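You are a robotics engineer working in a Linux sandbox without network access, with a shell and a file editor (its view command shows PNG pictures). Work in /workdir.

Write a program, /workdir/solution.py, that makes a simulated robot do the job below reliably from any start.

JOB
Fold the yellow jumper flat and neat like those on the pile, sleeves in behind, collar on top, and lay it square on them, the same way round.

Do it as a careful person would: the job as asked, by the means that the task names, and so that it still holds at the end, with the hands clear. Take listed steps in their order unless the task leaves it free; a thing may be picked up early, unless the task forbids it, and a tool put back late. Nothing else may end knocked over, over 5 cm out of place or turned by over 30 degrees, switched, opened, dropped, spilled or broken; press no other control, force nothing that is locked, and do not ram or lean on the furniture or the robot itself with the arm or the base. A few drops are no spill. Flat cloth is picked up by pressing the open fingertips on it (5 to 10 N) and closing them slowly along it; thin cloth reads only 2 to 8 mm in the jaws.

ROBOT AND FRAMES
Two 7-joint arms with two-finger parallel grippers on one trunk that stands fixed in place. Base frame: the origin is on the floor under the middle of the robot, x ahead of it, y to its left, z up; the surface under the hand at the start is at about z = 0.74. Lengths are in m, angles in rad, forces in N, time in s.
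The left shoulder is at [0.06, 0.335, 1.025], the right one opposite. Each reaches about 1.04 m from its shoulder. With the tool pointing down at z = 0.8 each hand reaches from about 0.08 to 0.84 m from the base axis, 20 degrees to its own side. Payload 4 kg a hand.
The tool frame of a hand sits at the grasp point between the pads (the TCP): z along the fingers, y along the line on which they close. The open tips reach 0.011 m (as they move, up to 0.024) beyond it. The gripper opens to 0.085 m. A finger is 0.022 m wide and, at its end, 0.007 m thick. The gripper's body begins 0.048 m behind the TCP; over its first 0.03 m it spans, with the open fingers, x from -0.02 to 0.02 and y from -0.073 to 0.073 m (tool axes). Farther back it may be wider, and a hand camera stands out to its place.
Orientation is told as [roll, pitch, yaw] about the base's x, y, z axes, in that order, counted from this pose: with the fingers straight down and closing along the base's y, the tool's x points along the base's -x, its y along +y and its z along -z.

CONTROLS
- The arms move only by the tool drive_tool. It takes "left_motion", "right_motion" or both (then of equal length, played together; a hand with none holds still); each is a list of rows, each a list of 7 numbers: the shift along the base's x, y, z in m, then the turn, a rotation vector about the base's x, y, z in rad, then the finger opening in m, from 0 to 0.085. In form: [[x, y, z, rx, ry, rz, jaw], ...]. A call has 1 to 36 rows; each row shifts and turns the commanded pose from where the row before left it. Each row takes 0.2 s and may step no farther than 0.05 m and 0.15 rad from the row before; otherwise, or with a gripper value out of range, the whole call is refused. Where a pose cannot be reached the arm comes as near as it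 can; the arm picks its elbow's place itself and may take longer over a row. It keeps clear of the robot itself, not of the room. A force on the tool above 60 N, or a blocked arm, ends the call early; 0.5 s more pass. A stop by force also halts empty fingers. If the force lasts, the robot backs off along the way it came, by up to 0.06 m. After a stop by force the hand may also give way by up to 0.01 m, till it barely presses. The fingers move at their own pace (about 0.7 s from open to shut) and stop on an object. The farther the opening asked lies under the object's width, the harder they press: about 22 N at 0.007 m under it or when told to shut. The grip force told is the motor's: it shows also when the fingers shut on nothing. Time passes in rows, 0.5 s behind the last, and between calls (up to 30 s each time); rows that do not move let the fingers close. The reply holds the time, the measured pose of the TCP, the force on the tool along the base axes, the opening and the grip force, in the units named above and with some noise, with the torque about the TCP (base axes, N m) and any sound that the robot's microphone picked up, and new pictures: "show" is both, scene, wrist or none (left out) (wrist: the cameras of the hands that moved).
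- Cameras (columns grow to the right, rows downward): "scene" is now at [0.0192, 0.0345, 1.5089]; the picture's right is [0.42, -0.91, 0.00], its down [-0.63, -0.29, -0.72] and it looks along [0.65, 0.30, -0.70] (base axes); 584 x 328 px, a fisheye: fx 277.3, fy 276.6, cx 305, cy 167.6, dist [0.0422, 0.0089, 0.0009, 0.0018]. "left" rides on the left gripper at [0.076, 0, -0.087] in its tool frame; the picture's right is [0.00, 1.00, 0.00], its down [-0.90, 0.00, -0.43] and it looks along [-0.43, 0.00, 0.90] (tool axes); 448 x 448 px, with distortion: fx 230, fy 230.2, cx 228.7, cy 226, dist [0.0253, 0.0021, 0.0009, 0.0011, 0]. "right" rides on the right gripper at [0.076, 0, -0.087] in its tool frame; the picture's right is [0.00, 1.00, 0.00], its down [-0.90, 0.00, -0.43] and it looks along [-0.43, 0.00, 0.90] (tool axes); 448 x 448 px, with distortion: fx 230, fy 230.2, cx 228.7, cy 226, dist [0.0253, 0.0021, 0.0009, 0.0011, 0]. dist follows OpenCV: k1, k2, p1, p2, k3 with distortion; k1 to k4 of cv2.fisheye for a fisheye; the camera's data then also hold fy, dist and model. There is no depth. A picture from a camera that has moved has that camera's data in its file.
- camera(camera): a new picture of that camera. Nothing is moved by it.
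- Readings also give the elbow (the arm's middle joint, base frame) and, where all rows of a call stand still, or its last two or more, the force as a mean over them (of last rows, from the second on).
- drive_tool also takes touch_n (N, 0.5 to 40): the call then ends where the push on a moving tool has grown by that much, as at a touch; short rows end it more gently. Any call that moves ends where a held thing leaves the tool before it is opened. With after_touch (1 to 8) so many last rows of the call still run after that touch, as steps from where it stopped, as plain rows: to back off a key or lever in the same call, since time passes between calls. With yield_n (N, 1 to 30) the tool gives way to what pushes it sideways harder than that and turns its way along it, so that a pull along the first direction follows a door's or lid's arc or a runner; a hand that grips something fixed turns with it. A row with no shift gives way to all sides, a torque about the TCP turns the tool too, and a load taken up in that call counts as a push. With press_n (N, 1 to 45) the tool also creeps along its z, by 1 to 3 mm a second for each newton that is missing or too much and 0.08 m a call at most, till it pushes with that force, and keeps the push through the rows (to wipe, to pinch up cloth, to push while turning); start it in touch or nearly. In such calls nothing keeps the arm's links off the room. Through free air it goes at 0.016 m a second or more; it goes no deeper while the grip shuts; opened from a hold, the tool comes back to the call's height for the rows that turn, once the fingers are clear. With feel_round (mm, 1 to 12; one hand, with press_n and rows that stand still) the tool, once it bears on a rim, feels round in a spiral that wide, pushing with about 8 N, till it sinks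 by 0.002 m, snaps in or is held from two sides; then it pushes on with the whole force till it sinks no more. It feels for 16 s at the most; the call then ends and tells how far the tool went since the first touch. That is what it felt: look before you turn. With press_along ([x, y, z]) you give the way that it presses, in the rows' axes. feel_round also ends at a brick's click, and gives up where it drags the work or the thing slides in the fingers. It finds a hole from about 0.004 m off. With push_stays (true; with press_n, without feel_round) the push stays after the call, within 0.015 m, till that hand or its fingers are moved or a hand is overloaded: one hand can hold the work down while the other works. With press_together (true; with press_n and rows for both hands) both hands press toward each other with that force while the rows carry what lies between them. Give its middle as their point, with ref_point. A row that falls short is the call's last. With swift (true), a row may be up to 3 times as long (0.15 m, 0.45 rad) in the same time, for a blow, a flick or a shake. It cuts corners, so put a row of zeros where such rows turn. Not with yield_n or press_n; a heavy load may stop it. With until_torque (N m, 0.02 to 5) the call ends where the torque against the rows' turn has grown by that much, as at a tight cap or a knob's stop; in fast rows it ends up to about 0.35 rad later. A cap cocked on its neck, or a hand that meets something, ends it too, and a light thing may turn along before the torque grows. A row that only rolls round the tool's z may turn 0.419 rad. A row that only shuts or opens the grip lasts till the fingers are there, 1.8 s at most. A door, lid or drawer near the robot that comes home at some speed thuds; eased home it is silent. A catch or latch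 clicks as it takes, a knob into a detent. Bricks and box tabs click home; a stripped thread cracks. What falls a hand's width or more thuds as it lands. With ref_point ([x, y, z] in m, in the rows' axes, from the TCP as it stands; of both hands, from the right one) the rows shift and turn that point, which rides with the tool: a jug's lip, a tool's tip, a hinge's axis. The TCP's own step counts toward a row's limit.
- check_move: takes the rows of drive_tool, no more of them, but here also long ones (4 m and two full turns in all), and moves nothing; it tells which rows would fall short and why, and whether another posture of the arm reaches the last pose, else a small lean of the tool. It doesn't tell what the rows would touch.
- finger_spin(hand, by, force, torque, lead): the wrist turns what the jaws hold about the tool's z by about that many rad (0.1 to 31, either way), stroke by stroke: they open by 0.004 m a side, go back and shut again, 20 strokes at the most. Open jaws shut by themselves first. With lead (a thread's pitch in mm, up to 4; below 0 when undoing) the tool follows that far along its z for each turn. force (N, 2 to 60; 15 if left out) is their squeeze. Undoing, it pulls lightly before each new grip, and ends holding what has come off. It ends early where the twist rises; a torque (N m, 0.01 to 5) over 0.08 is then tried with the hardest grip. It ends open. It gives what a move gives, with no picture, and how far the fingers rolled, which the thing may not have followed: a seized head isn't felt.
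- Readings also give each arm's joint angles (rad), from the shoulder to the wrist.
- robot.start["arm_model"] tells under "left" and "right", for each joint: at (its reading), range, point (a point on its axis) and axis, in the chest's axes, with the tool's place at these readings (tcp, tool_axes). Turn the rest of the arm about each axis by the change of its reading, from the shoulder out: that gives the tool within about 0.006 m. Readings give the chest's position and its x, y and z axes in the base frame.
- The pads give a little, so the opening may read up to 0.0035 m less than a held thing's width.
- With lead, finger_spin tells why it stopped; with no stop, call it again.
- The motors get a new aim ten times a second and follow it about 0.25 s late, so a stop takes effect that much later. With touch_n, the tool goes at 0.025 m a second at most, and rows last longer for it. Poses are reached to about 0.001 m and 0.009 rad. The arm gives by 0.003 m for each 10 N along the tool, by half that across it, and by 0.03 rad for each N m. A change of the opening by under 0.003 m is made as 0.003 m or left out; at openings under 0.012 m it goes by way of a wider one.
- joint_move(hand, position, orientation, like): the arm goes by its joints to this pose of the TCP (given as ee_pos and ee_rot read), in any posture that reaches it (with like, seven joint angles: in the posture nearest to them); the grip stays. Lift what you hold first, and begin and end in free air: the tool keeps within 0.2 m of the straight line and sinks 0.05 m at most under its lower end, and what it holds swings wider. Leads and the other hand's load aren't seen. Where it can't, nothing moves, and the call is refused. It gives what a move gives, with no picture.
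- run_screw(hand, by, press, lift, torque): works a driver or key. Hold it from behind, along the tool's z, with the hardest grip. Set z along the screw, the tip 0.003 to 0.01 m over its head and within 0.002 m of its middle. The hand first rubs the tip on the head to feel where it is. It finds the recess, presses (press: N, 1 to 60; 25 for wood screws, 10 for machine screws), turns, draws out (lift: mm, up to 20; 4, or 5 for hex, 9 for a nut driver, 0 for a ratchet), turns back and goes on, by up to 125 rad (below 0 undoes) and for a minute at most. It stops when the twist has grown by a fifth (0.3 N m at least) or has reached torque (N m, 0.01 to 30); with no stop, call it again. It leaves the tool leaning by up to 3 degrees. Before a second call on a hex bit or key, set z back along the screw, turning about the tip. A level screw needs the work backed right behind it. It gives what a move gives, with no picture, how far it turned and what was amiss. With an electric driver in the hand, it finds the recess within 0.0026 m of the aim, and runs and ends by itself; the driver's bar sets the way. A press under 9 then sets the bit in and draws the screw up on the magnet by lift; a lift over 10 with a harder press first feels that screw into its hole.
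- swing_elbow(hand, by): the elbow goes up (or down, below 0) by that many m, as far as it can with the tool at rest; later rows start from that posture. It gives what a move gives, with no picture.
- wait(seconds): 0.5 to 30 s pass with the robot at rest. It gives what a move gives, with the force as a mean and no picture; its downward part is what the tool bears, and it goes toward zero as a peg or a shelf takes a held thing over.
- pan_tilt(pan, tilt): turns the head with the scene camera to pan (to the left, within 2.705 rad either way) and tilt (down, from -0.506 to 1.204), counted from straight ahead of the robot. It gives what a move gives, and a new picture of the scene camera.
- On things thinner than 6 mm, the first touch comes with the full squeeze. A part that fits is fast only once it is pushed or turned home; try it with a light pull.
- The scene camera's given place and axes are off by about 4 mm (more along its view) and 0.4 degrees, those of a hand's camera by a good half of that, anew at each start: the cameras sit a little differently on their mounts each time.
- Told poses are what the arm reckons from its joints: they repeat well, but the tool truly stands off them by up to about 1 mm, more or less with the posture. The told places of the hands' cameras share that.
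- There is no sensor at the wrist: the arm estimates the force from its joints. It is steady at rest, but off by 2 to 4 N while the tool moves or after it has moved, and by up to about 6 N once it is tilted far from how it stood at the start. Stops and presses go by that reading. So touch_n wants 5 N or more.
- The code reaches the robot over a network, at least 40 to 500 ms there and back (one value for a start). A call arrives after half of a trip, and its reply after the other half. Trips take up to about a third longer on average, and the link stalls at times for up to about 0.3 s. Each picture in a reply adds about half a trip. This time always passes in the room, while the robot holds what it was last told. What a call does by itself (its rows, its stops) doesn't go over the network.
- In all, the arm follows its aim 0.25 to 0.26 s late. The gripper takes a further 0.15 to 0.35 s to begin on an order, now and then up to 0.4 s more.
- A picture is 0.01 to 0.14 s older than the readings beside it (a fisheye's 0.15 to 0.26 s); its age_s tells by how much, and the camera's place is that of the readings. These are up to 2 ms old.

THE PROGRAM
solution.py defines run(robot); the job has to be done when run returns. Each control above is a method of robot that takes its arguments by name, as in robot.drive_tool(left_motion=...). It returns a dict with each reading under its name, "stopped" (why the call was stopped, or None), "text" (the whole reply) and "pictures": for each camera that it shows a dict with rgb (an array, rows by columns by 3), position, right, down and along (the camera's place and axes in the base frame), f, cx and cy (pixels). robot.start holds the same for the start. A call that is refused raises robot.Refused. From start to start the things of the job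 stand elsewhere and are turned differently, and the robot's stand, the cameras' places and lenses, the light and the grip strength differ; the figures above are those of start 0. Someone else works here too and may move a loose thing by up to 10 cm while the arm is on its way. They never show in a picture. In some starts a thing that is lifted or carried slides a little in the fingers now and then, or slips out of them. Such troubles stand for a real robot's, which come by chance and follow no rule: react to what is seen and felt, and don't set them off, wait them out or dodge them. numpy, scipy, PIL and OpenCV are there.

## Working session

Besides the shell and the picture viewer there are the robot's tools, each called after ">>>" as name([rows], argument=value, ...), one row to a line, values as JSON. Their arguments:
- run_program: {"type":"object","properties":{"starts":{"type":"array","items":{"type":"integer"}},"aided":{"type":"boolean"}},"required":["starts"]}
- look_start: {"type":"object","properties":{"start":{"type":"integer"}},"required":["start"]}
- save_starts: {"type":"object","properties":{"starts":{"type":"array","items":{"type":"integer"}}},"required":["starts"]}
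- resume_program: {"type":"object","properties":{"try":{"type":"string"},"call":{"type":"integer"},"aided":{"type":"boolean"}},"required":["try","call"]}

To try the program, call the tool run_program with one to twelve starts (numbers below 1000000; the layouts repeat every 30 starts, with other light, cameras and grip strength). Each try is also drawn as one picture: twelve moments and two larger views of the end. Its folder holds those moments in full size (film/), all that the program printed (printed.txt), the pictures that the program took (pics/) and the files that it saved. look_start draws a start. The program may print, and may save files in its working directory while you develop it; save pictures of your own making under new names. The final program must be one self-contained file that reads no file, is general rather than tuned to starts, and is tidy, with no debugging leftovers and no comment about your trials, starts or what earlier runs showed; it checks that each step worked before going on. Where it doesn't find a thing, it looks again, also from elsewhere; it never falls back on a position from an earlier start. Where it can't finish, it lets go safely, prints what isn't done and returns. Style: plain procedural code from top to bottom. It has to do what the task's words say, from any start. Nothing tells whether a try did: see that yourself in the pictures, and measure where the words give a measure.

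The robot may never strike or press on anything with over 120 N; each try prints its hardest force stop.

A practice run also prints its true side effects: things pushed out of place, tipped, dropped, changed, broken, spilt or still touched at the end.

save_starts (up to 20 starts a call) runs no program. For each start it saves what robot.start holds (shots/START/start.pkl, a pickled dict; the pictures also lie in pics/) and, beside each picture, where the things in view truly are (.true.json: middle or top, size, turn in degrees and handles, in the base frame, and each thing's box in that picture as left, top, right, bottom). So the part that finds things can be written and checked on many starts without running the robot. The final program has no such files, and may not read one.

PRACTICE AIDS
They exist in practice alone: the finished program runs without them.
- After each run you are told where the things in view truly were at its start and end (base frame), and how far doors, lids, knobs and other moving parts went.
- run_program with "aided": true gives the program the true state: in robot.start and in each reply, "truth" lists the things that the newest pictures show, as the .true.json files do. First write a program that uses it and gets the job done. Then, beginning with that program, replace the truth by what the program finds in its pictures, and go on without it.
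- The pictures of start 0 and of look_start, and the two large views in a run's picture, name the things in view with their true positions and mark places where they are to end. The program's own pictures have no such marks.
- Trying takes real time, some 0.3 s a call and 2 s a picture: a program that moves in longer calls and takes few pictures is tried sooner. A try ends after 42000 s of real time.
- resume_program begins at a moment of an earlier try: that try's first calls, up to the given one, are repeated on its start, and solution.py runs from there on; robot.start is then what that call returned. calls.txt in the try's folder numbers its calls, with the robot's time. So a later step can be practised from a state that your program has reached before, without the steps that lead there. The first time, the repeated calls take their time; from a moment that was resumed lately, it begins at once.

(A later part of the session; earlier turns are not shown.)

```bash
cd /workdir/dev; cat src/2_vision.py
```

```text
# ---------------------------------------------------------------- seeing

def project(picture, points):
    """The pixels at which points of the base frame appear."""
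    points = points - picture["position"]
    x, y, z = (points @ np.asarray(picture[axis]) for axis in ("right", "down", "along"))
    k = picture["dist"]
    if picture["model"] == "fisheye":
        radius = np.hypot(x, y) + 1e-12
        angle = np.arctan2(radius, z)
        scale = angle * np.polyval([k[3], k[2], k[1], k[0], 1], angle ** 2) / radius
        a, b, outside = x * scale, y * scale, angle > 1.3
    else:
        x, y = x / np.maximum(z, 1e-3), y / np.maximum(z, 1e-3)
        square = x * x + y * y
        scale = np.polyval([k[4], k[1], k[0], 1], square)
        a = x * scale + 2 * k[2] * x * y + k[3] * (square + 2 * x * x)
        b = y * scale + k[2] * (square + 2 * y * y) + 2 * k[3] * x * y
        outside = (square > 4) | (z < 1e-3)
    pixels = np.stack([a * picture["f"] + picture["cx"], b * picture["fy"] + picture["cy"]], -1)
    return np.where(outside[..., None], -1e4, pixels).astype(np.float32)


def colours(picture, points, z, without_pile=False):
    """The colours seen at a grid of points at height z; black where the picture shows none."""
    rgb = cv2.GaussianBlur(np.ascontiguousarray(picture["rgb"]), (3, 3), 0.7)
    if without_pile:
        corners = spot(job.pile, np.array([1, 1, -1, -1]) * 0.115, np.array([1, -1, -1, 1]) * 0.115)
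        box = [at(corner, level) for corner in corners for level in (TABLE, PILE_TOP)]
        edges = np.linspace(box, np.roll(box, 2, 0), 8).reshape(-1, 3)
        pixels = project(picture, edges)
        pixels = pixels[pixels[:, 0] > -1e3].astype(np.int32)
        if len(pixels) > 2:
            cv2.fillConvexPoly(rgb, cv2.convexHull(pixels), (0, 0, 0))
    pixels = project(picture, np.concatenate([points, np.broadcast_to(z, points.shape[:-1])[..., None]], -1))
    return cv2.remap(rgb, pixels, None, cv2.INTER_LINEAR).astype(np.float32) + 3


def sort_colours(rgb):
    """CLOTH for yellow, BARE for the table's green, UNSEEN for all else."""
    red, green, blue = np.moveaxis(rgb, -1, 0)
    yellow = (red > 1.06 * green) & (red < 1.9 * green) & (green > 1.45 * blue) & (red > 35)
    table = (green > 1.09 * red) & (green > 0.97 * blue) & (green > 35)
    return yellow.astype(np.int8) - table


def knitwear(rgb):
    """Masks of all yellow knitwear in a view from above, and of the white pattern in it."""
    labels = sort_colours(rgb)
    yellow = morph(labels == CLOTH, cv2.MORPH_OPEN, CELL) & job.table
    knit = morph(yellow, cv2.MORPH_CLOSE, 0.02) & (labels != BARE)
    if not yellow.any():
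        return knit, knit
    red, _, blue = np.median(rgb[yellow], 0)
    return knit, knit & (rgb[..., 2] > blue + 0.22 * red) & (rgb[..., 0] > 0.9 * red)


def find_table(pictures):
    """Map the table's top, and the part of it on which nothing but knitwear lies."""
    top, yellow = np.zeros((2,) + GRID.shape[:2], bool)
    for picture in pictures:
        rgb = colours(picture, GRID, TABLE)
        labels, green = sort_colours(rgb), rgb[..., 1]
        bright = (labels == BARE) & (green > 0.55 * np.percentile(green[labels == BARE], 80))
        for patch in patches(morph(bright, cv2.MORPH_OPEN, 0.02), 0.15)[:1]:
            top |= patch
        yellow |= labels == CLOTH
    if not top.any():
        return False
    hull = np.zeros(top.shape, np.uint8)
    cv2.fillConvexPoly(hull, cv2.convexHull(cv2.findNonZero(top.astype(np.uint8))), 1)
    job.table = hull > 0
    job.free = morph(top | yellow & job.table, cv2.MORPH_CLOSE, 0.03) & job.table
    return True


def find_piles(picture):
    """The middles of the patches of knitwear that could be the pile, the likeliest first."""
    knit, white = knitwear(colours(picture, GRID, PILE_TOP))
    found = []
    for patch in patches(morph(knit, cv2.MORPH_OPEN, 0.03), 0.015):
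        found.append(((white & patch).sum() / patch.sum(), GRID[patch].mean(0)))
    return [middle for share, middle in sorted(found, key=lambda item: -item[0])]


def find_cloth(pictures, z=TABLE + 0.004):
    """Map the loose jumper from pictures, the most exact one first."""
    rgb = colours(pictures[0], GRID, z, True)
    knit, white = knitwear(rgb)
    labels = np.where(knit, CLOTH, np.minimum(sort_colours(rgb), UNSEEN))
    for picture in pictures[1:]:
        unseen = morph(labels == UNSEEN, cv2.MORPH_OPEN, 0.008)
        labels = np.where(unseen, sort_colours(colours(picture, GRID, z, True)), labels)
    near = patches(morph((labels == CLOTH) & job.table, cv2.MORPH_DILATE, 0.01), 0.012)
    if not near:
        return None
    mask = morph(near[0] & (labels == CLOTH), cv2.MORPH_CLOSE, 0.003)
    chart = np.where(mask, CLOTH, np.where(job.table & (labels == UNSEEN), UNSEEN, BARE))
    return SimpleNamespace(mask=mask, points=GRID[mask], white=white & mask, picture=pictures[0], z=z,
                           chart=chart,  #DEV
                           soft=cv2.GaussianBlur(chart.astype(np.float32), (0, 0), 0.004 / CELL))


def picture_from_above(point, height):
    """Look down on a point with the camera of the nearer hand."""
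    hand = min(HANDS, key=lambda h: distance(h, point))
    yaw = azimuth(hand, point)
    for lean in np.arange(0.2, 1.2, 0.05):
        turn = tool_turn(yaw, lean * toward(yaw))
        sight = toward(yaw) * np.tan(lean - 0.2) * height
        position = at(point - sight, TABLE + height) - turn.apply(CAMERA_MOUNT * [-1, 1, -1])
        if shortfall(hand, position, lean * toward(yaw)) == 0:
            break
    return move({hand: [(position, turn, WIDE_OPEN), (None, None, None)]}, show="wrist")["pictures"][hand]


def scene_picture(point=None):
    """A picture from the head, which is first turned to a point if one is given."""
    if point is not None:
        tilt = np.clip(np.arctan2(0.77, np.linalg.norm(point)), 0.6, 1.1)
        job.robot.pan_tilt(pan=float(heading(point)), tilt=float(tilt))
    picture = job.robot.camera(camera="scene")["pictures"]["scene"]
    keep(picture, "scene")  #DEV
    return picture


def find_band(picture, z, point):
    """The frame of the straight white band near a point (its axis runs across it), and the knitwear around it."""
    knit, white = knitwear(colours(picture, GRID, z))
    white &= np.linalg.norm(GRID - point, axis=-1) < 0.17
    for patch in patches(morph(white, cv2.MORPH_CLOSE, 0.012), 0.003):
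        points = GRID[ndimage.binary_fill_holes(patch)]
        spreads, axes = np.linalg.eigh(np.cov(points.T))
        width, length = np.sqrt(12 * spreads)
        if 0.13 < length < 0.215 and 0.035 < width < 0.085:
            around = max(patches(knit, 0), key=lambda part: (part & patch).sum())
            return (points.mean(0), axes[:, 0]), GRID[around]
    return None, None


def measure_pile(point):
    """Measure the pile's place and direction from above.  Returns whether it showed."""
    band, knit = find_band(picture_from_above(point, 0.38), PILE_TOP, point)
    park()
    if band is None:
        return False
    u, v = local(band, knit)
    # More of the pile lies on the collar's side of the band.
    axis = band[1] * np.sign(v[(abs(u) < 0.1) & (abs(v) < 0.125)].mean())
    job.pile = (band[0] + BAND_OFFSET * axis, axis)
    u, v = local(job.pile, GRID)
    free = job.free & (np.maximum(abs(u), abs(v)) > FOLDED_HALF + 0.018)
    job.room = CELL * (ndimage.distance_transform_edt(free) - ndimage.distance_transform_edt(~free))
    log("pile", job.pile)  #DEV
    return True


def follow_pile(scene):
    """Measure the pile again if a scene picture shows that it has been moved."""
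    band, _ = find_band(scene, PILE_TOP, job.pile[0])
    top = spot(job.pile, *np.mgrid[-0.08:0.08:20j, -0.08:0.08:20j])
    shifted = band is not None and np.linalg.norm(band[0] - spot(job.pile, 0, -BAND_OFFSET)) > 0.025
    if shifted or (sort_colours(colours(scene, top, PILE_TOP)) == BARE).mean() > 0.15:
        any(measure_pile(point) for point in find_piles(scene) if np.linalg.norm(point - job.pile[0]) < 0.16)


def survey():
    """Find the table and the pile, looking about until both show."""
    for hand in HANDS:
        set_posture(hand, np.array([0.42, 0.5 * SIGN[hand], 1.08]), tool_turn(0.0))
    park()
    pictures = [job.robot.start["pictures"]["scene"]]
    for pan in (0.0, 0.6, -0.6):
        pictures.append(scene_picture(0.55 * toward(heading(job.middle) + pan)))
        if find_table(pictures) and any(measure_pile(point) for point in find_piles(pictures[-1])):
            return
    raise Setback("the table or the pile was not found")


def look(height=0.5, z=TABLE + 0.004):
    """Map the jumper as it lies, and follow the pile if that has been moved."""
    for pan in (0.0, 0.6, -0.6):
        park()
        scene = scene_picture(np.linalg.norm(job.middle) * toward(heading(job.middle) + pan))
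        follow_pile(scene)
        cloth = find_cloth([scene], z)
        if cloth is None:
            continue
        job.middle = (cloth.points.min(0) + cloth.points.max(0)) / 2
        picture = picture_from_above(job.middle, height)
        park()
        cloth = find_cloth([picture, scene], z)
        if cloth is not None:
            draw(cloth)  #DEV
            return cloth
    raise Setback("the jumper was not found")


def edge_along(cloth, start, direction, most=0.4):
    """How far the cloth goes from a point inside it."""
    steps = np.arange(0, most, 0.001)
    outside = lookup(cloth.soft, start + np.outer(steps, direction), 1) < 0.01
    return steps[np.argmax(outside)] if outside.any() else most


def end_of(cloth, tip):
    """The frame of a narrow end of cloth near a point: the middle of its edge, and the way out."""
    for _ in range(2):
        gap = np.linalg.norm(cloth.points - tip, axis=1)
        front, back = cloth.points[gap < 0.04], cloth.points[(gap > 0.04) & (gap < 0.075)]
        axis = unit(front.mean(0) - back.mean(0))
        u, v = local((tip, axis), front)
        tip = spot((tip, axis), u[v > v.max() - 0.025].mean(), np.percentile(v, 96))
    return tip, axis


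def find_tip(cloth):
    """The end of cloth that sticks out farthest from the bulk."""
    bulk = morph(morph(cloth.mask, cv2.MORPH_CLOSE, 0.012), cv2.MORPH_OPEN, 0.045)
    if bulk.any():
        gap = ndimage.distance_transform_edt(~bulk)[cloth.mask]
    else:
        gap = np.linalg.norm(cloth.points - cloth.points.mean(0), axis=1)
    return end_of(cloth, cloth.points[np.argmax(gap)])


def find_hem(cloth):
    """The frame of the hem (its middle, and the way out of the jumper), if it lies open."""
    across, down = np.linspace(-0.11, 0.11, 16), np.linspace(-0.055, -0.012, 8)
    inner = [(u, -0.009) for u in across] + [(s * (HEM_HALF - 0.011), v) for s in (1, -1) for v in down]
    outer = [(u, 0.009) for u in across] + [(s * (HEM_HALF + 0.011), v) for s in (1, -1) for v in down]
    u, v = np.array(inner + outer).T
    weights = np.repeat([CLOTH, BARE], len(inner)) / len(u)

    def fit(origins, angle):
        points = origins[:, None] + spot((np.zeros(2), toward(angle)), u, v)
        return lookup(cloth.soft, points, 1) @ weights

    rim = GRID[rim_of(cloth)][::3]
    angles = np.arange(0, 2 * np.pi, 0.09)
    scores = np.array([fit(rim, angle) for angle in angles])
    i, j = np.unravel_index(np.argmax(scores), scores.shape)
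    guess = np.r_[rim[j], angles[i]]
    best = optimize.minimize(lambda p: -fit(p[None, :2], p[2])[0], guess, method="Nelder-Mead",
                             options={"initial_simplex": np.vstack([guess, guess + np.diag([0.005, 0.005, 0.04])])})
    log("hem", best.x, "score", -best.fun)  #DEV
    return (best.x[:2], toward(best.x[2])) if -best.fun > 0.62 else None


def find_body(cloth, hem):
    """The frame of the body (the collar's top, and the way to the hem) and its length."""
    levels = np.linspace(-0.16, -0.05, 12)
    sides = np.array([[edge_along(cloth, spot(hem, 0, v), s * left_of(hem[1])) for s in (1, -1)] for v in levels])
    plain = abs(sides.sum(1) - 2 * HEM_HALF - 0.01) < 0.025
    axis, middle = hem[1], spot(hem, 0, -0.1)
    if plain.sum() >= 6:
        slope, offset = np.polyfit(levels[plain] + 0.1, (sides[plain, 0] - sides[plain, 1]) / 2, 1)
        axis, middle = toward(heading(axis) + slope / 2), spot(hem, offset, -0.1)
    ends = [[edge_along(cloth, spot((middle, axis), u, 0), s * axis) for u in np.linspace(-0.045, 0.045, 7)]
            for s in (-1, 1)]
    above, below = np.median(ends, 1)
    return (middle - above * axis, axis), above + below


def find_cuff(cloth, body, side):
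    """The frame of the cuff on one side of the body, if its sleeve lies out."""
    u, v = local(body, cloth.points)
    beside = side * u > CHEST_HALF + 0.012
    gap = np.hypot(side * u - ARMHOLE[0], v - ARMHOLE[1]) * beside
    return end_of(cloth, cloth.points[np.argmax(gap)]) if gap.max() > 0.15 else None


def rim_of(cloth):
    return cloth.mask & ~morph(cloth.mask, cv2.MORPH_ERODE, CELL)


def follow_body(body, outline, cloth, reach):
    """The body's frame in a new map, from the parts of an earlier outline (u, v) that have kept their shape."""
    u, v = (values[abs(outline[0]) < CHEST_HALF + 0.01] for values in outline)
    weights = np.where((abs(u) < 0.06) & (v < 0.03), 4.0, 1.0)  # the collar counts most
    closeness = np.exp(-(CELL * ndimage.distance_transform_edt(~rim_of(cloth)) / 0.005) ** 2)

    def frame_of(change):
        axis = turned(body[1], change[2] / 0.15)
        return spot(body, change[0], LENGTH / 2 + change[1]) - LENGTH / 2 * axis, axis

    def misfit(change):
        fit = np.average(lookup(closeness, spot(frame_of(change), u, v), 1), weights=weights)
        return 0.064 * np.linalg.norm(change) / reach - fit

    change = optimize.brute(misfit, [(-reach, reach)] * 3, Ns=int(4 + reach / 0.0032), finish=None)
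    change = optimize.fmin(misfit, change, initial_simplex=change + np.eye(4, 3) * 0.002, disp=False)
    log("body", *frame_of(change), "moved", change, -misfit(change))  #DEV
    return frame_of(change), -misfit(change)


def measure_packet(cloth, axis):
    """The frame of the folded jumper's middle, its length, and the (u, v) and angle of its band."""
    slopes = np.gradient(cv2.GaussianBlur(cloth.mask.astype(np.float32), (0, 0), 0.006 / CELL))
    normals = slopes[0] + 1j * slopes[1]
    squareness = (abs(normals) * np.exp(4j * (np.angle(normals) - heading(axis)))).sum()
    frame = (cloth.points.mean(0), turned(axis, np.angle(squareness) / 4))
    low, high = np.percentile(local(frame, cloth.points), [0.5, 99.5], axis=1)
    frame, size = (spot(frame, *(low + high) / 2), frame[1]), high - low + CELL
    band, _ = find_band(cloth.picture, cloth.z, frame[0])
    fill = len(cloth.points) * CELL ** 2 / size.prod()
    log("packet", frame, size, "fill", fill, band and (np.array(local(frame, band[0])), angle_between(frame[1], band[1])))  #DEV
    if band is None or abs(size - 2 * FOLDED_HALF).max() > 0.033 or fill < 0.83 or abs(band[1] @ frame[1]) < 0.97:
        raise Setback("the packet is not neat")
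    slant = wrap(2 * angle_between(frame[1], band[1])) / 2
    return SimpleNamespace(frame=frame, length=size[1], band=np.array(local(frame, band[0])), slant=slant)


def shift_seen(picture, cloth, point):
    """How far the cloth around a point lies from where it was mapped."""
    window = point + CELL * np.moveaxis(np.mgrid[-25:26, -25:26], 0, -1)
    labels = sort_colours(colours(picture, window, cloth.z, True)).astype(np.float32)
    mapped = lookup(cloth.soft, point + CELL * np.moveaxis(np.mgrid[-37:38, -37:38], 0, -1), 1)
    shifts = -CELL * np.moveaxis(np.mgrid[-12:13, -12:13], 0, -1)
    agreement = cv2.matchTemplate(mapped, labels, cv2.TM_CCORR) / max(abs(labels).sum(), 1)
    best = np.unravel_index(np.argmax(agreement - 2 * np.linalg.norm(shifts, axis=-1)), agreement.shape)
    log("shift", shifts[best], "agreement", agreement[best])  #DEV
    if agreement[best] < 0.5 or (labels == CLOTH).sum() < 30:
        raise Setback("the jumper is not where it was seen")
    return shifts[best]


# ---------------------------------------------------------------- choosing places

def arm_gap(left, right):
    """How far each hand keeps from the other arm, seen from above; zero if the arms cross."""
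    gaps = []
    for hand, own, other in (("left", left, right), ("right", right, left)):
        arm = (own - SHOULDER[hand][:2]) / distance(hand, own)[..., None]
        offset = other - own
        beyond = (arm * offset).sum(-1)
        beside = SIGN[hand] * (arm[..., 1] * offset[..., 0] - arm[..., 0] * offset[..., 1])
        gaps.append(np.hypot(np.maximum(beyond, 0), np.maximum(beside, 0)))
    return np.minimum(*gaps)


def strain(hand, points):
    """Grows steeply as points near the end of the arm's reach or the robot's trunk."""
    reach = distance(hand, points)
    return (np.maximum(reach - 0.6, 0) / 0.3) ** 3 + (np.maximum(reach - 0.93, 0) / 0.02) ** 2 \
        + (np.maximum(0.3 - reach, 0) / 0.05) ** 2


def footprint(outline):
    """Points (u, v) all over a shape that is given by its half width at several v."""
    halves, levels = np.array(outline).T
    return [(share * np.interp(v, levels, halves), v)
            for v in np.r_[levels, np.linspace(levels[0], levels[-1], 9)[1:-1]] for share in (-1, -0.5, 0, 0.5, 1)]


def room_for(frames, covered):
    """How far the covered points keep from the pile, other things and the table's edge."""
    return np.min([lookup(job.room, spot(frames, u, v)) for u, v in covered], 0)


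def choose_place(covered, holds, wanted_axis):
    """The cost and the frame of the place where a piece of work lies free and is easiest to reach.

    holds lists the pairs of points (u, v) that the left and the right hand go to,
    with None for a hand that stays away.
    """
    origins = GRID[::6, ::6][job.table[::6, ::6]]
    options = []
    for angle in np.arange(0, 2 * np.pi, np.pi / 24):
        frames = (origins, toward(angle))
        room = room_for(frames, covered)
        cost = (np.maximum(0.045 - room, 0) / 0.03) ** 2 + (np.maximum(0.01 - room, 0) / 0.01) ** 2
        cost += 0.6 * (1 - frames[1] @ wanted_axis) + 0.3 * np.linalg.norm(origins - job.middle, axis=1)
        for pair in holds:
            points = {hand: spot(frames, *uv) for hand, uv in zip(HANDS, pair) if uv}
            cost += sum(strain(hand, point) for hand, point in points.items())
            if len(points) == 2:
                cost += (np.maximum(0.13 - arm_gap(*points.values()), 0) / 0.03) ** 2
        options.append((cost.min(), (origins[np.argmin(cost)], frames[1])))
    log("place", min(options, key=lambda option: option[0]))  #DEV
    return min(options, key=lambda option: option[0])


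def place_for_trail(taker):
    """From the spot where the lowest end comes down, toward the hand that holds the jumper."""
    holds = [((0, 0.0), None), (None, (0, 0.02)), (None, (0, -0.03)), ((0, 0.02), (0, 0.34))]
    return choose_place(footprint([(0.05, -0.05), (0.07, 0.1), (0.1, 0.33)]), [pair[::SIGN[taker]] for pair in holds],
                        np.array([0, -SIGN[taker]]))[1]


def place_for_folding(side):
    """The frame for the flat jumper, from the collar to the hem, and the (u, v) of each hand's cuff.

    Where room is short, one sleeve is laid straight out.
    """
    options = []
    for cuffs in ((CUFF, CUFF), (CUFF, RAISED_CUFF), (RAISED_CUFF, CUFF)):
        covered = footprint([(0.125, -0.06), (CHEST_HALF, 0.15), (HEM_HALF, LENGTH)])
        for sign, cuff in zip((side, -side), cuffs):
            sleeve = (np.array(ARMHOLE), unit(np.subtract(cuff, ARMHOLE)))
            covered += [spot(sleeve, u, v) * [sign, 1] for u, v in footprint([(0.05, 0), (0.025, SLEEVE)])]
        holds = [cuffs] + [(uv, uv) for uv in ((0.32, -0.08), (0.1, -0.03), (0.1, 0.35), (0.066, 0.04))]
        holds = [((side * left[0], left[1]), (-side * right[0], right[1])) for left, right in holds]
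        cost, frame = choose_place(covered, holds, job.pile[1])
        options.append((cost + DEV.V.get("raise", 0.8) * (RAISED_CUFF in cuffs), frame, dict(zip(HANDS, holds[0]))))
    return min(options, key=lambda option: option[0])[1:]


def handier_place(frame, half_length, holds):
    """Where to slide folded cloth so that the hands reach it well; None if they already do.

    frame lies in its middle.  holds lists (v, reach) for points on both of its sides.
    """
    covered = [(u, v) for u in (-FOLDED_HALF, 0, FOLDED_HALF) for v in np.linspace(-half_length, half_length, 5)]
    shifts = 0.015 * np.mgrid[-30:31, -30:31].reshape(2, -1).T
    sides, margin = pair_at(frame, 0.065, 0), min(0.02, room_for((frame[0][None], frame[1]), covered)[0])
    options = []
    for turn in 0.1 * np.arange(-9, 10):
        frames = (frame[0] + shifts, turned(frame[1], turn))
        cost = 0.4 * np.linalg.norm(shifts, axis=1) + 0.1 * abs(turn) + 0.2 * (1 - frames[1] @ job.pile[1])
        for share in (0.2, 0.4, 0.6, 0.8, 1):
            room = room_for((frame[0] + share * shifts, turned(frame[1], share * turn)), covered)
            cost += 50 * np.maximum(margin - room, 0)
        for v, reach in holds:
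            points = {hand: spot(frames, side * 0.065, v) for hand, side in sides.items()}
            cost += 5 * sum(np.maximum(distance(hand, point) - reach, 0) + np.maximum(0.32 - distance(hand, point), 0)
                            for hand, point in points.items())
            cost += 5 * np.maximum(0.09 - arm_gap(points["left"], points["right"]), 0)
        options.append((cost.min(), (frames[0][np.argmin(cost)], frames[1])))
        if turn == 0:
            staying = cost[len(shifts) // 2]
    cost, goal = min(options, key=lambda option: option[0])
    log("handier", frame, goal, staying, cost)  #DEV
    return goal if cost < staying - 0.15 else None


def pair_at(frame, u, v):
    """For each hand, the side of the frame on which it works when both work at u and v."""
    side = max((1, -1), key=lambda s: arm_gap(spot(frame, s * u, v), spot(frame, -s * u, v)))
    return {hand: side * SIGN[hand] for hand in HANDS}
```

```bash
cd /workdir/dev; sed -n 1,320p src/3_steps.py
```

```text
# ---------------------------------------------------------------- handling cloth

def holds(hand):
    return job.reply[hand + "_finger_gap"] > 0.0008


def carry(ways, **options):
    """Move hands that hold cloth, and check that they still do."""
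    reply = move(ways, **options)
    if not all(holds(hand) for hand in ways):
        raise Setback("the cloth has slipped from the fingers")
    return reply


def twist_of(hand):
    """How far the wrist is turned from its plain posture."""
    return wrap(yaw_of(job.turn[hand]) - azimuth(hand, job.position[hand]))


def tips_over(point, z, turn):
    """Where the TCP stands, at height z, when the fingertips are over a point."""
    return at(point + turn.apply([0, 0, 0.021])[:2], z)


def tips_at(hand, point, height, yaw, tilt=UPRIGHT):
    """The waypoint at which the fingertips are at a height over a point, with room to open a little."""
    turn = attitude(hand, at(point - 0.024 * tilt, TABLE + height + 0.024), yaw, tilt)
    return tips_over(point, TABLE + height + finger_drop(turn, 0.024), turn), turn, None


def plan_grip(hand, point, line, opening, one_sided=True, dip=0.03, yaw=None, floor=0.0):
    """A pinch at a point, floor over the table, that closes along a line.

    The finger that starts farther along the line is tipped lower by the angle dip.
    In a one-sided pinch it sweeps the cloth up to the other one, which stays on the point.
    """
    yaw = nearest_yaw(heading(line) + np.pi / 2, azimuth(hand, point) if yaw is None else yaw)
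    turn = level_attitude(hand, at(point + one_sided * line * opening / 2, TABLE + floor + 0.05), yaw, -dip * line)
    closing = turn.apply([0, 1, 0])[:2]
    return SimpleNamespace(point=point, line=line, turn=turn, opening=opening, yaw=yaw, floor=floor, tilt=UPRIGHT,
                           sweep=one_sided * np.sign(closing @ line) * closing * opening / 2)


def effort(hand, grip):
    """How hard it is for a hand to make a grip well."""
    swing = abs(wrap(yaw_of(grip.turn) - grip.yaw))
    return np.linalg.norm(tilt_of(grip.turn)) + 1.5 * swing + 0.1 * distance(hand, grip.point)


def hover(grips):
    """Bring the opened hands over their grips.  Returns the readings there, with close pictures."""
    ways = {}
    for hand, grip in grips.items():
        above = tips_over(grip.point + grip.sweep, TABLE + grip.floor + 0.07, grip.turn)
        high = above + [0, 0, 0.07]
        halfway = (job.position[hand] + high) / 2
        twist = (twist_of(hand) + wrap(yaw_of(grip.turn) - azimuth(hand, above))) / 2
        ways[hand] = [(halfway, attitude(hand, halfway, azimuth(hand, halfway) + twist), grip.opening),
                      (high, grip.turn, None), (above, None, None)]
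    return move(ways, show="wrist")


def press_on(grips, force, idle):
    """Set the open fingertips on the cloth, and push with a force over the idle readings."""
    ways = {}
    for hand, grip in grips.items():
        z = TABLE + grip.floor + finger_drop(grip.turn, grip.opening) - force * GIVE + 0.001
        ways[hand] = [(tips_over(grip.point + grip.sweep, z + gap, grip.turn), grip.turn, None) for gap in (0.015, 0, 0)]
    move(ways)
    for _ in range(4):
        missing = {hand: force + idle[hand + "_force"][2] - job.reply[hand + "_force"][2] for hand in grips}
        if max(map(abs, missing.values())) < 2.2:
            break
        move({hand: [(job.position[hand] - [0, 0, GIVE * missing[hand]], None, None)] for hand in grips})


def close_on(grips):
    """Close pressed fingers slowly along the cloth, and take the push off."""
    ways = {}
    for hand, grip in grips.items():
        # The tips reach out as they close, and they begin a row later than the arm.
        shares = np.linspace(1, 0, 4)
        lifts = finger_reach(grip.opening * shares) - finger_reach(grip.opening)
        ways[hand] = [(job.position[hand] + at(grip.sweep * (shares[arm] - 1), lifts[arm]), None, grip.opening * shares[jaws])
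                      for jaws, arm in ((1, 0), (2, 1), (3, 2), (3, 3), (3, 3))]
    move(ways)
    move({hand: [(job.position[hand] + [0, 0, 0.008], None, None)] for hand in grips}, show=DEV.show)
    for hand in grips:
        if job.reply[hand + "_finger_force"] < 10 and job.reply[hand + "_finger_gap"] > 0.0045:
            move({hand: [(None, None, 0.003), (None, None, 0.0)]})
    log("GRIP", *["%s %.1f lean %.2f yaw off %.2f" % (h[0], 1000 * job.reply[h + "_finger_gap"], np.linalg.norm(tilt_of(g.turn)), wrap(yaw_of(g.turn) - g.yaw)) for h, g in grips.items()])  #DEV


def pinch(grips, cloth=None):
    """Pinch up cloth by the planned grips; with its map, their points are put right from close by."""
    idle = hover(grips)
    for hand, grip in grips.items() if cloth else ():
        grip.point = grip.point + shift_seen(idle["pictures"][hand], cloth, grip.point)
    for force in (PRESS, PRESS + 1, PRESS + 2):
        press_on(grips, force, idle)
        close_on(grips)
        grips = {hand: grip for hand, grip in grips.items() if not holds(hand)}
        if not grips:
            return
        move({hand: [(job.position[hand] + [0, 0, 0.02], None, None)] + [(None, None, grip.opening)] * 3
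              for hand, grip in grips.items()})
        for grip in grips.values():
            grip.point = grip.point - 0.004 * grip.line
            grip.turn = tool_turn(yaw_of(grip.turn), tilt_of(grip.turn) - 0.06 * grip.line)
    raise Setback("a pinch took no cloth")


def let_go(hands, opening=0.04, onward=None):
    """Open the fingers and take the hands up; moving onward first tips a standing pleat over."""
    ways = {}
    for hand in hands:
        point, height, turn = job.position[hand][:2], job.position[hand][2] - TABLE, job.turn[hand]
        ahead = onward[hand] if onward else np.zeros(2)
        ways[hand] = [(None, None, opening), (None, None, None), (None, None, None)]
        ways[hand] += [pose(hand, point + far * ahead, height + up, yaw_of(turn), tilt_of(turn))
                       for far, up in ((0.016, 0.004), (0.028, 0.014), (0.028, 0.05), (0.02, max(0.15 - height, 0.07)))]
    move(ways)


def page_turn(hand, grip, start, goal, floor, roll=0.5):
    """The waypoints that take a pinched edge from start over to goal, like a page.

    The hand rolls forward on the way, so that the edge falls the right way.
    """
    travel, yaw = goal - start, yaw_of(grip.turn)
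    way = []
    for angle in (0.6, 1.2, 1.8, 2.4, np.pi):
        share = (1 - np.cos(angle)) / 2
        height = 0.005 + floor * share + 0.4 * np.linalg.norm(travel) * np.sin(angle)
        way.append(tips_at(hand, start + share * travel, height, yaw + 2 * share * wrap(grip.yaw - yaw),
                           grip.tilt - roll * share * unit(travel)))
    return way


def turn_over(cloth, grips, travels, floor=0.0, roll=0.5):
    """Pinch edges, turn them over by their travels, and let them go."""
    pinch(grips, cloth)
    carry({hand: page_turn(hand, grip, grip.point, grip.point + travels[hand], floor, roll)
           for hand, grip in grips.items()})
    let_go(list(grips), 0.022, {hand: unit(travel) for hand, travel in travels.items()})


def slide(frame, goal, floor=0.0):
    """Press open fingertips on the middle of folded cloth, and slide it from its frame to another."""
    turn, middle = angle_between(frame[1], goal[1]), (frame[0] + goal[0]) / 2
    hand = min(HANDS, key=lambda h: max(distance(h, frame[0]), distance(h, goal[0])))
    yaw = azimuth(hand, middle) - turn / 2
    grip = plan_grip(hand, frame[0], left_of(toward(yaw)), 0.08, False, 0.0, yaw, floor + 0.008)
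    press_on({hand: grip}, DEV.V.get("push", 5.0), hover({hand: grip}))
    z, way = job.position[hand][2] - finger_drop(grip.turn, grip.opening), []
    for share in np.linspace(0.2, 1, 5):
        point = frame[0] + share * (goal[0] - frame[0])
        held = level_attitude(hand, at(point, z + 0.04), yaw_of(grip.turn) + share * turn)
        way.append((tips_over(point, z + finger_drop(held, grip.opening), held), held, None))
    move({hand: way}, step=0.015, show=DEV.show)
    move({hand: [(job.position[hand] + [0, 0, up], None, None) for up in (0.02, 0.06)]})
    job.middle = goal[0]


def put_down():
    """Lower onto free table whatever is still held, and let go."""
    holding = [hand for hand in HANDS if job.opening[hand] == 0 and holds(hand)]
    high = [hand for hand in holding if job.position[hand][2] > TABLE + 0.09]
    high = sorted(high, key=lambda hand: -job.position[hand][2])[:1]
    for hand in HANDS:
        if hand not in high and job.opening[hand] < WIDE_OPEN:
            let_go([hand], 0.03)
            move({hand: [parking(hand)]})
    for hand in high:
        free = GRID[job.room > min(0.2, job.room.max() - 0.02)]
        here = job.position[hand][:2]
        point = free[np.argmin(np.linalg.norm(free - here, axis=1) + sum(strain(h, free) for h in HANDS) / 4
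                               + strain(hand, free))]
        yaw = azimuth(hand, point)
        move({hand: [pose(hand, here, 0.5, azimuth(hand, here)), pose(hand, point, 0.6, yaw), pose(hand, point, 0.08, yaw)]})
        let_go([hand], WIDE_OPEN)
        job.middle = point


def recover(setback):
    """Tell what went wrong, and get the hands free."""
    print(setback)
    log("SETBACK", setback)  #DEV
    for _ in range(3):
        try:
            return put_down()
        except Setback as hindrance:
            print(hindrance)
            log("SETBACK again", hindrance)  #DEV


# ---------------------------------------------------------------- opening the jumper

def pinch_end(cloth, hand, end, side):
    """Pinch across a narrow end, and note how the hand is turned to it."""
    tip, axis = end
    most = 0.9 * (distance(hand, tip) < 0.68)
    yaw = azimuth(hand, tip) + np.clip(wrap(heading(side * axis) - azimuth(hand, tip)), -most, most)
    pinch({hand: plan_grip(hand, spot(end, 0, -0.02), left_of(axis), 0.056, False, 0.0, yaw)}, cloth)
    job.end_yaw[hand] = yaw_of(job.turn[hand]) - heading(axis)


def take_lowest_end(holder, side):
    """Let the jumper hang from one hand, trail its lowest end on the table and take that with the other.

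    Returns whether it hung as long as it does from cuff to cuff.
    """
    taker = OTHER[holder]
    trail = place_for_trail(taker)
    start, over = job.position[holder][:2], spot(trail, 0, 0.02)
    yaw = azimuth(holder, over)
    carry({holder: [pose(holder, start, max(job.position[holder][2] - TABLE, 0.15), yaw_of(job.turn[holder])),
                    pose(holder, (start + over) / 2, 0.32, yaw), pose(holder, over, 0.45, yaw)]})
    for length in (0.72, 0.5):
        ahead = [spot(trail, 0, v) for v in (0.02, 0.02, 0.02, 0.04, 0.2, 0.34)]
        heights = length + np.array([-0.17, -0.06, 0.05, -0.01, -0.13, -0.26])
        way = [pose(holder, point, height, azimuth(holder, point)) for point, height in zip(ahead, heights)]
        carry({holder: way[:3]}, step=0.03)
        carry({holder: way[3:]})
        cloth = find_cloth([scene_picture(trail[0])])
        u, v = local(trail, cloth.points) if cloth else np.ones((2, 1))
        v = v + (abs(u) > 0.15)
        log("trail", length, v.min())  #DEV
        if v.min() < 0.2:
            pinch_end(cloth, taker, end_of(cloth, cloth.points[np.argmin(v)]), side)
            return length > 0.7 and v.min() < 0.08
    raise Setback("the trailing end does not show")


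def lay_by_cuffs(side):
    """Stretch the jumper between its cuffs and lay it down doubled, its top half underneath."""
    place, cuffs = place_for_folding(side)
    log("cuffs", place, cuffs)  #DEV
    free = all(room_for((place[0][None], place[1]), [(s * CUFF[0], v)])[0] > 0.02 for s in (1, -1) for v in (0.2, 0.28))
    path = [(0.22, 0.05, 0.42), (0.32, -0.08, 0.42), (0.32, -0.08, 0.335), (0.32, 0.14, 0.14),
            (0.32, 0.25, 0.06) if free else (0.32, 0.215, 0.1)]
    ways = {}
    for hand in HANDS:
        sign, here, cuff = side * SIGN[hand], job.position[hand], spot(place, *cuffs[hand])
        along_sleeve = heading(cuff - spot(place, sign * ARMHOLE[0], ARMHOLE[1]))
        twist = np.clip(wrap(along_sleeve + job.end_yaw[hand] - azimuth(hand, cuff)), -2.0, 2.0)
        ways[hand] = [pose(hand, here[:2], max(here[2] - TABLE, 0.2), yaw_of(job.turn[hand]))]
        for (u, v, height), turn in zip(path, [(twist_of(hand) + twist) / 2] + [twist] * 4):
            point = spot(place, sign * u, v)
            ways[hand].append(pose(hand, point, height, azimuth(hand, point) + turn))
        heights = (0.02, 0.004) if free else (0.06, 0.004)
        ways[hand] += [tips_at(hand, cuff, height, azimuth(hand, cuff) + twist) for height in heights]
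    carry({hand: way[:3] for hand, way in ways.items()}, show=DEV.scene)
    carry({hand: way[3:] for hand, way in ways.items()})
    let_go(HANDS, 0.04)
    job.middle = spot(place, 0, 0.12)


def open_by_cuffs(cloth, hand, end):
    """Take one end, pass from lowest end to lowest end until both cuffs are held, and lay them out."""
    side = 1 if job.pile[1] @ unit(job.pile[0]) > 0 else -1
    pinch_end(cloth, hand, end, side)
    for _ in range(4):
        if take_lowest_end(hand, side):
            return lay_by_cuffs(side)
        move({hand: [pose(hand, job.position[hand][:2], 0.12, yaw_of(job.turn[hand]))]})
        move({hand: [(None, None, WIDE_OPEN), (None, None, None), (None, None, None), parking(hand)]})
        hand = OTHER[hand]
    raise Setback("the cuffs were not found")


def open_out(cloth, hem, length):
    """Turn the lower half of the doubled jumper over, so that it lies at full length."""
    grips, travels = {}, {}
    for hand, side in pair_at(hem, 0.1, 0).items():
        point = spot(hem, side * 0.106, -0.026)
        grips[hand], travels[hand] = plan_grip(hand, point, hem[1], 0.038), spot(hem, side * 0.111, -2 * length) - point
        grips[hand].tilt = -0.04 * side * left_of(hem[1])
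    turn_over(cloth, grips, travels, roll=0.3)


def lay_out():
    """Bring the jumper to lie flat and face down with its sleeves out.  Returns what is known of it."""
    laid = opened = False
    for _ in range(10):
        try:
            cloth = look()
            hem = find_hem(cloth)
            if hem is not None:
                body, length = find_body(cloth, hem)
                log("body", body, length, "white", cloth.white.sum() * CELL ** 2)  #DEV
                doubled = length < 0.26
                sleeves = all(find_cuff(cloth, (spot(hem, 0, -0.06), -hem[1]) if doubled else body, s) for s in (1, -1))
                if sleeves and cloth.white.sum() * CELL ** 2 < 0.002:
                    if length > 0.33:
                        return SimpleNamespace(cloth=cloth, body=body, length=length)
                    if doubled and not opened:
                        open_out(cloth, hem, length)
                        opened = True
                        continue
            end = find_tip(cloth)
            hand = "left" if end[0][1] > cloth.points[:, 1].mean() else "right"
            if DEV.V.pop("swap", 0): hand = OTHER[hand]  #DEV
            if laid:
                # It has come down the wrong way round, so the hands change cuffs.
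                ends = [end, end_of(cloth, cloth.points[np.argmax(np.linalg.norm(cloth.points - end[0], axis=1))])]
                hand, end = min(zip((OTHER[hand], hand), ends), key=lambda pair: distance(pair[0], pair[1][0]))
            if distance(hand, end[0]) > 0.92:
                hand = OTHER[hand]
            laid = opened = False
            open_by_cuffs(cloth, hand, end)
            laid = True
        except Setback as setback:
            recover(setback)
    raise Setback("the jumper does not lie flat")


# ---------------------------------------------------------------- folding

def work_on(jumper, step, *arguments, last=False):
```

```bash
cd /workdir/dev; sed -n 320,610p src/3_steps.py
```

```text
def work_on(jumper, step, *arguments, last=False):
    """Do a step on the flat jumper, again if it goes wrong, and map the jumper after all but the last."""
    for _ in range(3):
        outline = local(jumper.body, GRID[rim_of(jumper.cloth)])
        try:
            step(jumper, *arguments)
            done = True
        except Setback as setback:
            recover(setback)
            done = False
        if done and last:
            return
        jumper.cloth = look(0.42)
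        body, fit = follow_body(jumper.body, outline, jumper.cloth, 0.016)
        if fit < 0.55:
            body, fit = follow_body(jumper.body, outline, jumper.cloth, 0.11)
        if fit < 0.4:
            raise Setback("the jumper has lost its shape")
        jumper.body = body
        if done:
            return
    raise Setback("a fold did not work")


def half_widths(jumper, side, levels):
    outward = side * left_of(jumper.body[1])
    return np.array([edge_along(jumper.cloth, spot(jumper.body, 0, v), outward) for v in levels])


def fold_line(v):
    """Where a side is folded at v; the fold bulges out beyond that between the grips."""
    return np.interp(v, [ARMHOLE[1], LENGTH], [FOLDED_HALF - 0.006, FOLDED_HALF - 0.01])


def fold_flap(jumper, side, v):
    """Fold a side in by its edge at v."""
    outward, edge = side * left_of(jumper.body[1]), half_widths(jumper, side, [v])[0]
    u = min(edge, CHEST_HALF) - (0.022 if edge < CHEST_HALF + 0.02 else 0.028)
    grips = {hand: plan_grip(hand, spot(jumper.body, side * u, v), outward, 0.036) for hand in HANDS}
    hand = min(HANDS, key=lambda h: effort(h, grips[h]))
    turn_over(jumper.cloth, {hand: grips[hand]}, {hand: -2 * max(u - fold_line(v), 0.005) * outward}, floor=0.001)


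def trim_side(jumper, side, first, allowed):
    """Fold a side in, from v = first down, where it is wider than allowed.  Returns whether it was."""
    levels = np.arange(first, jumper.length - 0.02, 0.01)
    widths = half_widths(jumper, side, levels)
    log("side", side, 1000 * widths[::2])  #DEV
    if widths.max() > allowed:
        widest = np.average(levels, weights=np.maximum(widths - widths.max() + 0.012, 0))
        work_on(jumper, fold_flap, side, min(widest, jumper.length - 0.035))
    return widths.max() > allowed


def flip_sleeve(jumper, side):
    """Turn a sleeve over at its root, and lay it taut down and across the back."""
    cuff = find_cuff(jumper.cloth, jumper.body, side)
    if cuff is None:
        raise Setback("a cuff does not show")
    point, axis = spot(cuff, 0, -0.03), cuff[1]
    root = (spot(jumper.body, side * (2 * fold_line(0) - SHOULDER_POINT[0]), SHOULDER_POINT[1]), jumper.body[1])
    radius, across, down = 0.7 * SLEEVE, 0.068, 0.965 * SLEEVE
    path = [(radius * np.cos(angle), 0.61 * SLEEVE, 0.9 * radius * np.sin(angle)) for angle in (0.6, 1.2, 1.8, 2.35)]
    path += [(-1.5 * across, down - 0.04, 0.06), (-across, down, 0.007)]
    goal = spot(root, -side * across, down)
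    ahead = unit(goal - root[0])
    swing = angle_between(-axis, ahead)
    grips = {hand: plan_grip(hand, point, axis, 0.044, yaw=azimuth(hand, goal) - swing / 2) for hand in HANDS}
    hand = min(HANDS, key=lambda h: effort(h, grips[h]) + strain(h, goal))
    log("sleeve", side, np.array(local(jumper.body, point)), hand, swing)  #DEV
    pinch({hand: grips[hand]}, jumper.cloth)
    yaw = yaw_of(job.turn[hand])
    carry({hand: [tips_at(hand, point, 0.05, yaw, tilt_of(job.turn[hand]))]
           + [tips_at(hand, spot(root, side * u, v), height, yaw + share * swing, -0.4 * share ** 2 * ahead)
              for (u, v, height), share in zip(path, (0.1, 0.25, 0.4, 0.6, 0.85, 1))]})
    let_go([hand], 0.024, {hand: ahead})


def fold_sides(jumper):
    """Fold both sides and the sleeves onto the back, to the width of the pile."""
    for side in (1, -1):
        work_on(jumper, fold_flap, side, ARMHOLE[1])
        if trim_side(jumper, side, 0.23, FOLDED_HALF + 0.006):
            trim_side(jumper, side, 0.23, FOLDED_HALF + 0.014)
    for side in (1, -1):
        work_on(jumper, flip_sleeve, side)
    for side in (1, -1):
        trim_side(jumper, side, 0.06, FOLDED_HALF + 0.02)


def middle_of(jumper):
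    return spot(jumper.body, 0, LENGTH / 2), jumper.body[1]


def slide_body(jumper, goal):
    slide(middle_of(jumper), goal)
    jumper.body = (spot(goal, 0, -LENGTH / 2), goal[1])


def fold_in_half(jumper):
    """Draw the body near by its shoulders and bring them over onto the hem."""
    cloth, middle, axis = jumper.cloth, middle_of(jumper), jumper.body[1]
    top, hem = (np.median([edge_along(cloth, spot(middle, u, 0), s * axis) for u in (-0.04, 0, 0.04)]) for s in (-1, 1))
    if abs(top + hem - LENGTH) > 0.03 or np.percentile(abs(local(middle, cloth.points)[0]), 99) > FOLDED_HALF + 0.025:
        raise Setback("the sides are not folded neatly")
    corners = [edge_along(cloth, spot(middle, 0, hem - 0.025), s * left_of(axis)) for s in (1, -1)]
    off_middle = np.clip((corners[0] - corners[1]) / 2, -0.01, 0.01)
    grips, travels, inward = {}, {}, {}
    for hand, side in pair_at(jumper.body, 0.06, 0).items():
        v = 0.027 - edge_along(cloth, spot(middle, side * 0.058, 0), -axis)
        grips[hand] = plan_grip(hand, spot(middle, side * 0.058, v), -axis, 0.038, dip=DEV.V.get("dip", 0.13))
        travels[hand] = spot(middle, off_middle + side * 0.062, hem - top - v + 0.01) - grips[hand].point
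        inward[hand] = -side * left_of(axis)
    # The hands keep apart by leaning outward; the more so if both cameras stand between them.
    facing = {hand: toward(grips[hand].yaw) @ inward[hand] > 0 for hand in HANDS}
    for hand in HANDS:
        grips[hand].tilt = (0.36 if all(facing.values()) else 0.25) * inward[hand]

    def trouble(draw):
        crease = spot(middle, np.array([-FOLDED_HALF, FOLDED_HALF]), -draw)
        return 0.3 * draw + 100 * np.maximum(0.025 - lookup(job.room, crease), 0).sum() + sum(
            shortfall(hand, at(grip.point + share * travels[hand] - draw * axis, TABLE + 0.04), grip.tilt - 0.5 * share * axis)
            for hand, grip in grips.items() for share in (0, 1))

    draw = min(np.arange(0, 0.2, 0.02), key=trouble)
    log("top", top, "hem", hem, np.array(corners), "draw", draw, facing)  #DEV
    first = max(HANDS, key=lambda hand: facing[hand] + distance(hand, grips[hand].point))
    pinch({first: grips[first]}, cloth)
    carry({first: [tips_at(first, grips[first].point, 0.012, yaw_of(job.turn[first]), 2 * grips[first].tilt)]})
    pinch({OTHER[first]: grips[OTHER[first]]}, cloth)
    ways = {}
    for hand, grip in grips.items():
        start = grip.point - draw * axis
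        ways[hand] = [tips_at(hand, point, 0.012, yaw_of(grip.turn), grip.tilt) for point in (grip.point, start)]
        ways[hand] += page_turn(hand, grip, start, start + travels[hand], 0.006)
    carry(ways, show=DEV.scene)
    let_go(HANDS, 0.024, {hand: axis for hand in HANDS})
    job.middle = spot(middle, 0, hem / 2 - draw)


def fold_to_packet(jumper):
    """Bring the narrow body to where both hands reach it, and fold it in half."""
    goal = handier_place(middle_of(jumper), LENGTH / 2, [(-0.14, 0.74), (0.1, 0.86)])
    if goal is not None and DEV.V.get("strip", 1):
        work_on(jumper, slide_body, goal)
    work_on(jumper, fold_in_half, last=True)


# ---------------------------------------------------------------- onto the pile

def lift_packet(cloth, packet, dip):
    """Take the packet by both sides of its collar end, and check that the hem comes up too."""
    frame, axis, half = packet.frame, packet.frame[1], packet.length / 2
    sides, grips = pair_at(frame, 0.06, half), {}
    for hand, side in sides.items():
        start, outward = spot(frame, 0, half - 0.045), side * left_of(axis)
        point = start + (edge_along(cloth, start, outward) - 0.019) * outward
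        grips[hand] = plan_grip(hand, point, outward, 0.042, False, dip)
        grips[hand].tilt = -dip * outward
    pinch(grips, cloth)
    lifted = carry({hand: [tips_at(hand, grip.point - 0.04 * axis, 0.06, yaw_of(grip.turn), grip.tilt + 0.15 * axis)]
                    for hand, grip in grips.items()}, show="wrist")
    for hand, grip in grips.items():
        u, v = np.mgrid[-0.03:0:8j, 0.028:0.04:4j]
        corner = grip.point + spot((np.zeros(2), axis), sides[hand] * u, v)
        left = (sort_colours(colours(lifted["pictures"][hand], corner, TABLE + 0.003)) == CLOTH).mean()
        log("hem left", hand, left)  #DEV
        if left > 0.5:
            move({h: [tips_at(h, g.point, 0.008, yaw_of(g.turn), g.tilt)] for h, g in grips.items()})
            raise Setback("the hem has stayed on the table")
    return grips


def lay_on_pile(packet, grips):
    """Carry the hanging packet over, set its fold on the pile's edge and lay it down toward the collar."""
    turn = angle_between(packet.frame[1], job.pile[1])
    places = {hand: local(packet.frame, grip.point) for hand, grip in grips.items()}
    # The less the hands are pitched, the farther the packet hangs out behind them.
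    for back, pitch in ((0.075, 0.7), (0.06, 0.5), (0.045, 0.2), (0.03, 0.0), (0.015, 0.0)):
        if max(distance(hand, spot(job.pile, u, -back)) for hand, (u, v) in places.items()) < 1.02:
            break
    ways = {}
    for hand, grip in grips.items():
        u, v = places[hand]
        hanging, yaw = PILE_HEIGHT + v + packet.length / 2 - 0.025 * (0.7 - pitch), yaw_of(grip.turn)
        u -= 0.001 * np.sign(u)
        ways[hand] = [tips_at(hand, spot(packet.frame, u, v - 0.08), hanging + 0.04, yaw, grip.tilt + pitch * packet.frame[1])]
        u += DEV.V.get("off", 0)  #DEV
        for along, height, lean in ((-back - 0.005, hanging + 0.04, pitch), (-back, hanging, pitch),
                                    (max(v - 0.045, -back), PILE_HEIGHT + 0.07, 0.65 * pitch), (v + 0.002, PILE_HEIGHT + 0.006, 0)):
            ways[hand].append(tips_at(hand, spot(job.pile, u, along), height, yaw + turn,
                                      turned(grip.tilt, turn) + lean * job.pile[1]))
    log("lay", back, pitch, turn)  #DEV
    carry({hand: way[:2] for hand, way in ways.items()}, show=DEV.scene)
    carry({hand: way[2:] for hand, way in ways.items()}, show=DEV.show)
    let_go(HANDS, 0.035)


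def take_to_pile(axis):
    """Bring the packet to where both hands reach it, and lay it on the pile.  Returns how it was measured."""
    slides = misses = 0
    while misses < 3:
        cloth = look(0.3, TABLE + 0.012)
        packet = measure_packet(cloth, axis)
        if DEV.V.pop("again", 0): raise Setback("forced")  #DEV
        goal = handier_place(packet.frame, packet.length / 2, [(packet.length / 2 - 0.045, 0.68)])
        if goal is not None and slides < 2:
            slide(packet.frame, goal)
            axis, slides = goal[1], slides + 1
            continue
        measure_pile(job.pile[0])
        try:
            grips = lift_packet(cloth, packet, 0.17 + 0.06 * misses)
        except Setback as setback:
            recover(setback)
            axis, misses = packet.frame[1], misses + 1
            continue
        lay_on_pile(packet, grips)
        return packet
    raise Setback("the packet could not be lifted")


def square_up(packet):
    """Check how the packet lies on the pile, and slide it square if it is a little off."""
    for slides_left in (2, 1, 0):
        park()
        band, knit = find_band(picture_from_above(job.pile[0], 0.38), PILE_TOP + 0.015, job.pile[0])
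        if band is None:
            raise Setback("the jumper does not lie neatly on the pile")
        axis = turned(band[1] * np.sign(band[1] @ job.pile[1]), -packet.slant)
        frame = (band[0] - spot((np.zeros(2), axis), *packet.band), axis)
        offset, turn = np.abs(local(job.pile, frame[0])).max(), abs(angle_between(axis, job.pile[1]))
        overhang = np.percentile(np.abs(local(job.pile, knit)).max(0), 99.5) - FOLDED_HALF
        log("final", np.array(local(job.pile, frame[0])), angle_between(job.pile[1], axis), "overhang", overhang, np.percentile(local(job.pile, knit), [0.2, 99.8], axis=1).T.ravel())  #DEV
        if offset < 0.011 and turn < 0.12 or offset > 0.07 or not slides_left:
            break
        park()
        slide(frame, job.pile, PILE_HEIGHT)
    if offset > 0.022 or turn > 0.22 or overhang > 0.025:
        raise Setback("the jumper does not lie square on the pile")


def clear_pile():
    """Take the jumper back to the table if it lies on the pile."""
    park()
    if find_cloth([scene_picture(job.pile[0])]) is None:
        hand = min(HANDS, key=lambda h: distance(h, job.pile[0]))
        across = left_of(toward(azimuth(hand, job.pile[0])))
        pinch({hand: plan_grip(hand, job.pile[0], across, 0.04, False, 0.0, floor=PILE_HEIGHT + 0.008)})
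        carry({hand: [pose(hand, job.pile[0], 0.3, yaw_of(job.turn[hand]))]}, step=0.02)
        put_down()


def run(robot):
    job.robot, job.position, job.turn, job.end_yaw = robot, {}, {}, {}
    job.opening = {hand: WIDE_OPEN for hand in HANDS}
    take_readings(robot.start)
    job.middle = (job.position["left"][:2] + job.position["right"][:2]) / 2
    DEV.V = variant(robot); DEV.show, DEV.scene = "wrist", "scene"; log(DEV.V)  #DEV
    try:
        survey()
    except Setback as setback:
        print("Not done:", setback)
        return
    folded = False
    for attempt in range(DEV.V.get("tries", 1)):
        try:
            if folded:
                clear_pile()
            jumper = lay_out()
            if attempt or DEV.V.get("flat"): break  #DEV
            fold_sides(jumper)
            fold_to_packet(jumper)
            folded = True
            square_up(take_to_pile(jumper.body[1]))
            if DEV.V.get("off"): raise Setback("forced")  #DEV
            print("The jumper lies folded on the pile.")
            break
        except Setback as setback:
            recover(setback)
    else:
        print("Not done: the jumper does not lie folded on the pile.")
    park()
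    side_views()  #DEV
    print("real", round(time.time() - DEV.t0))  #DEV
```

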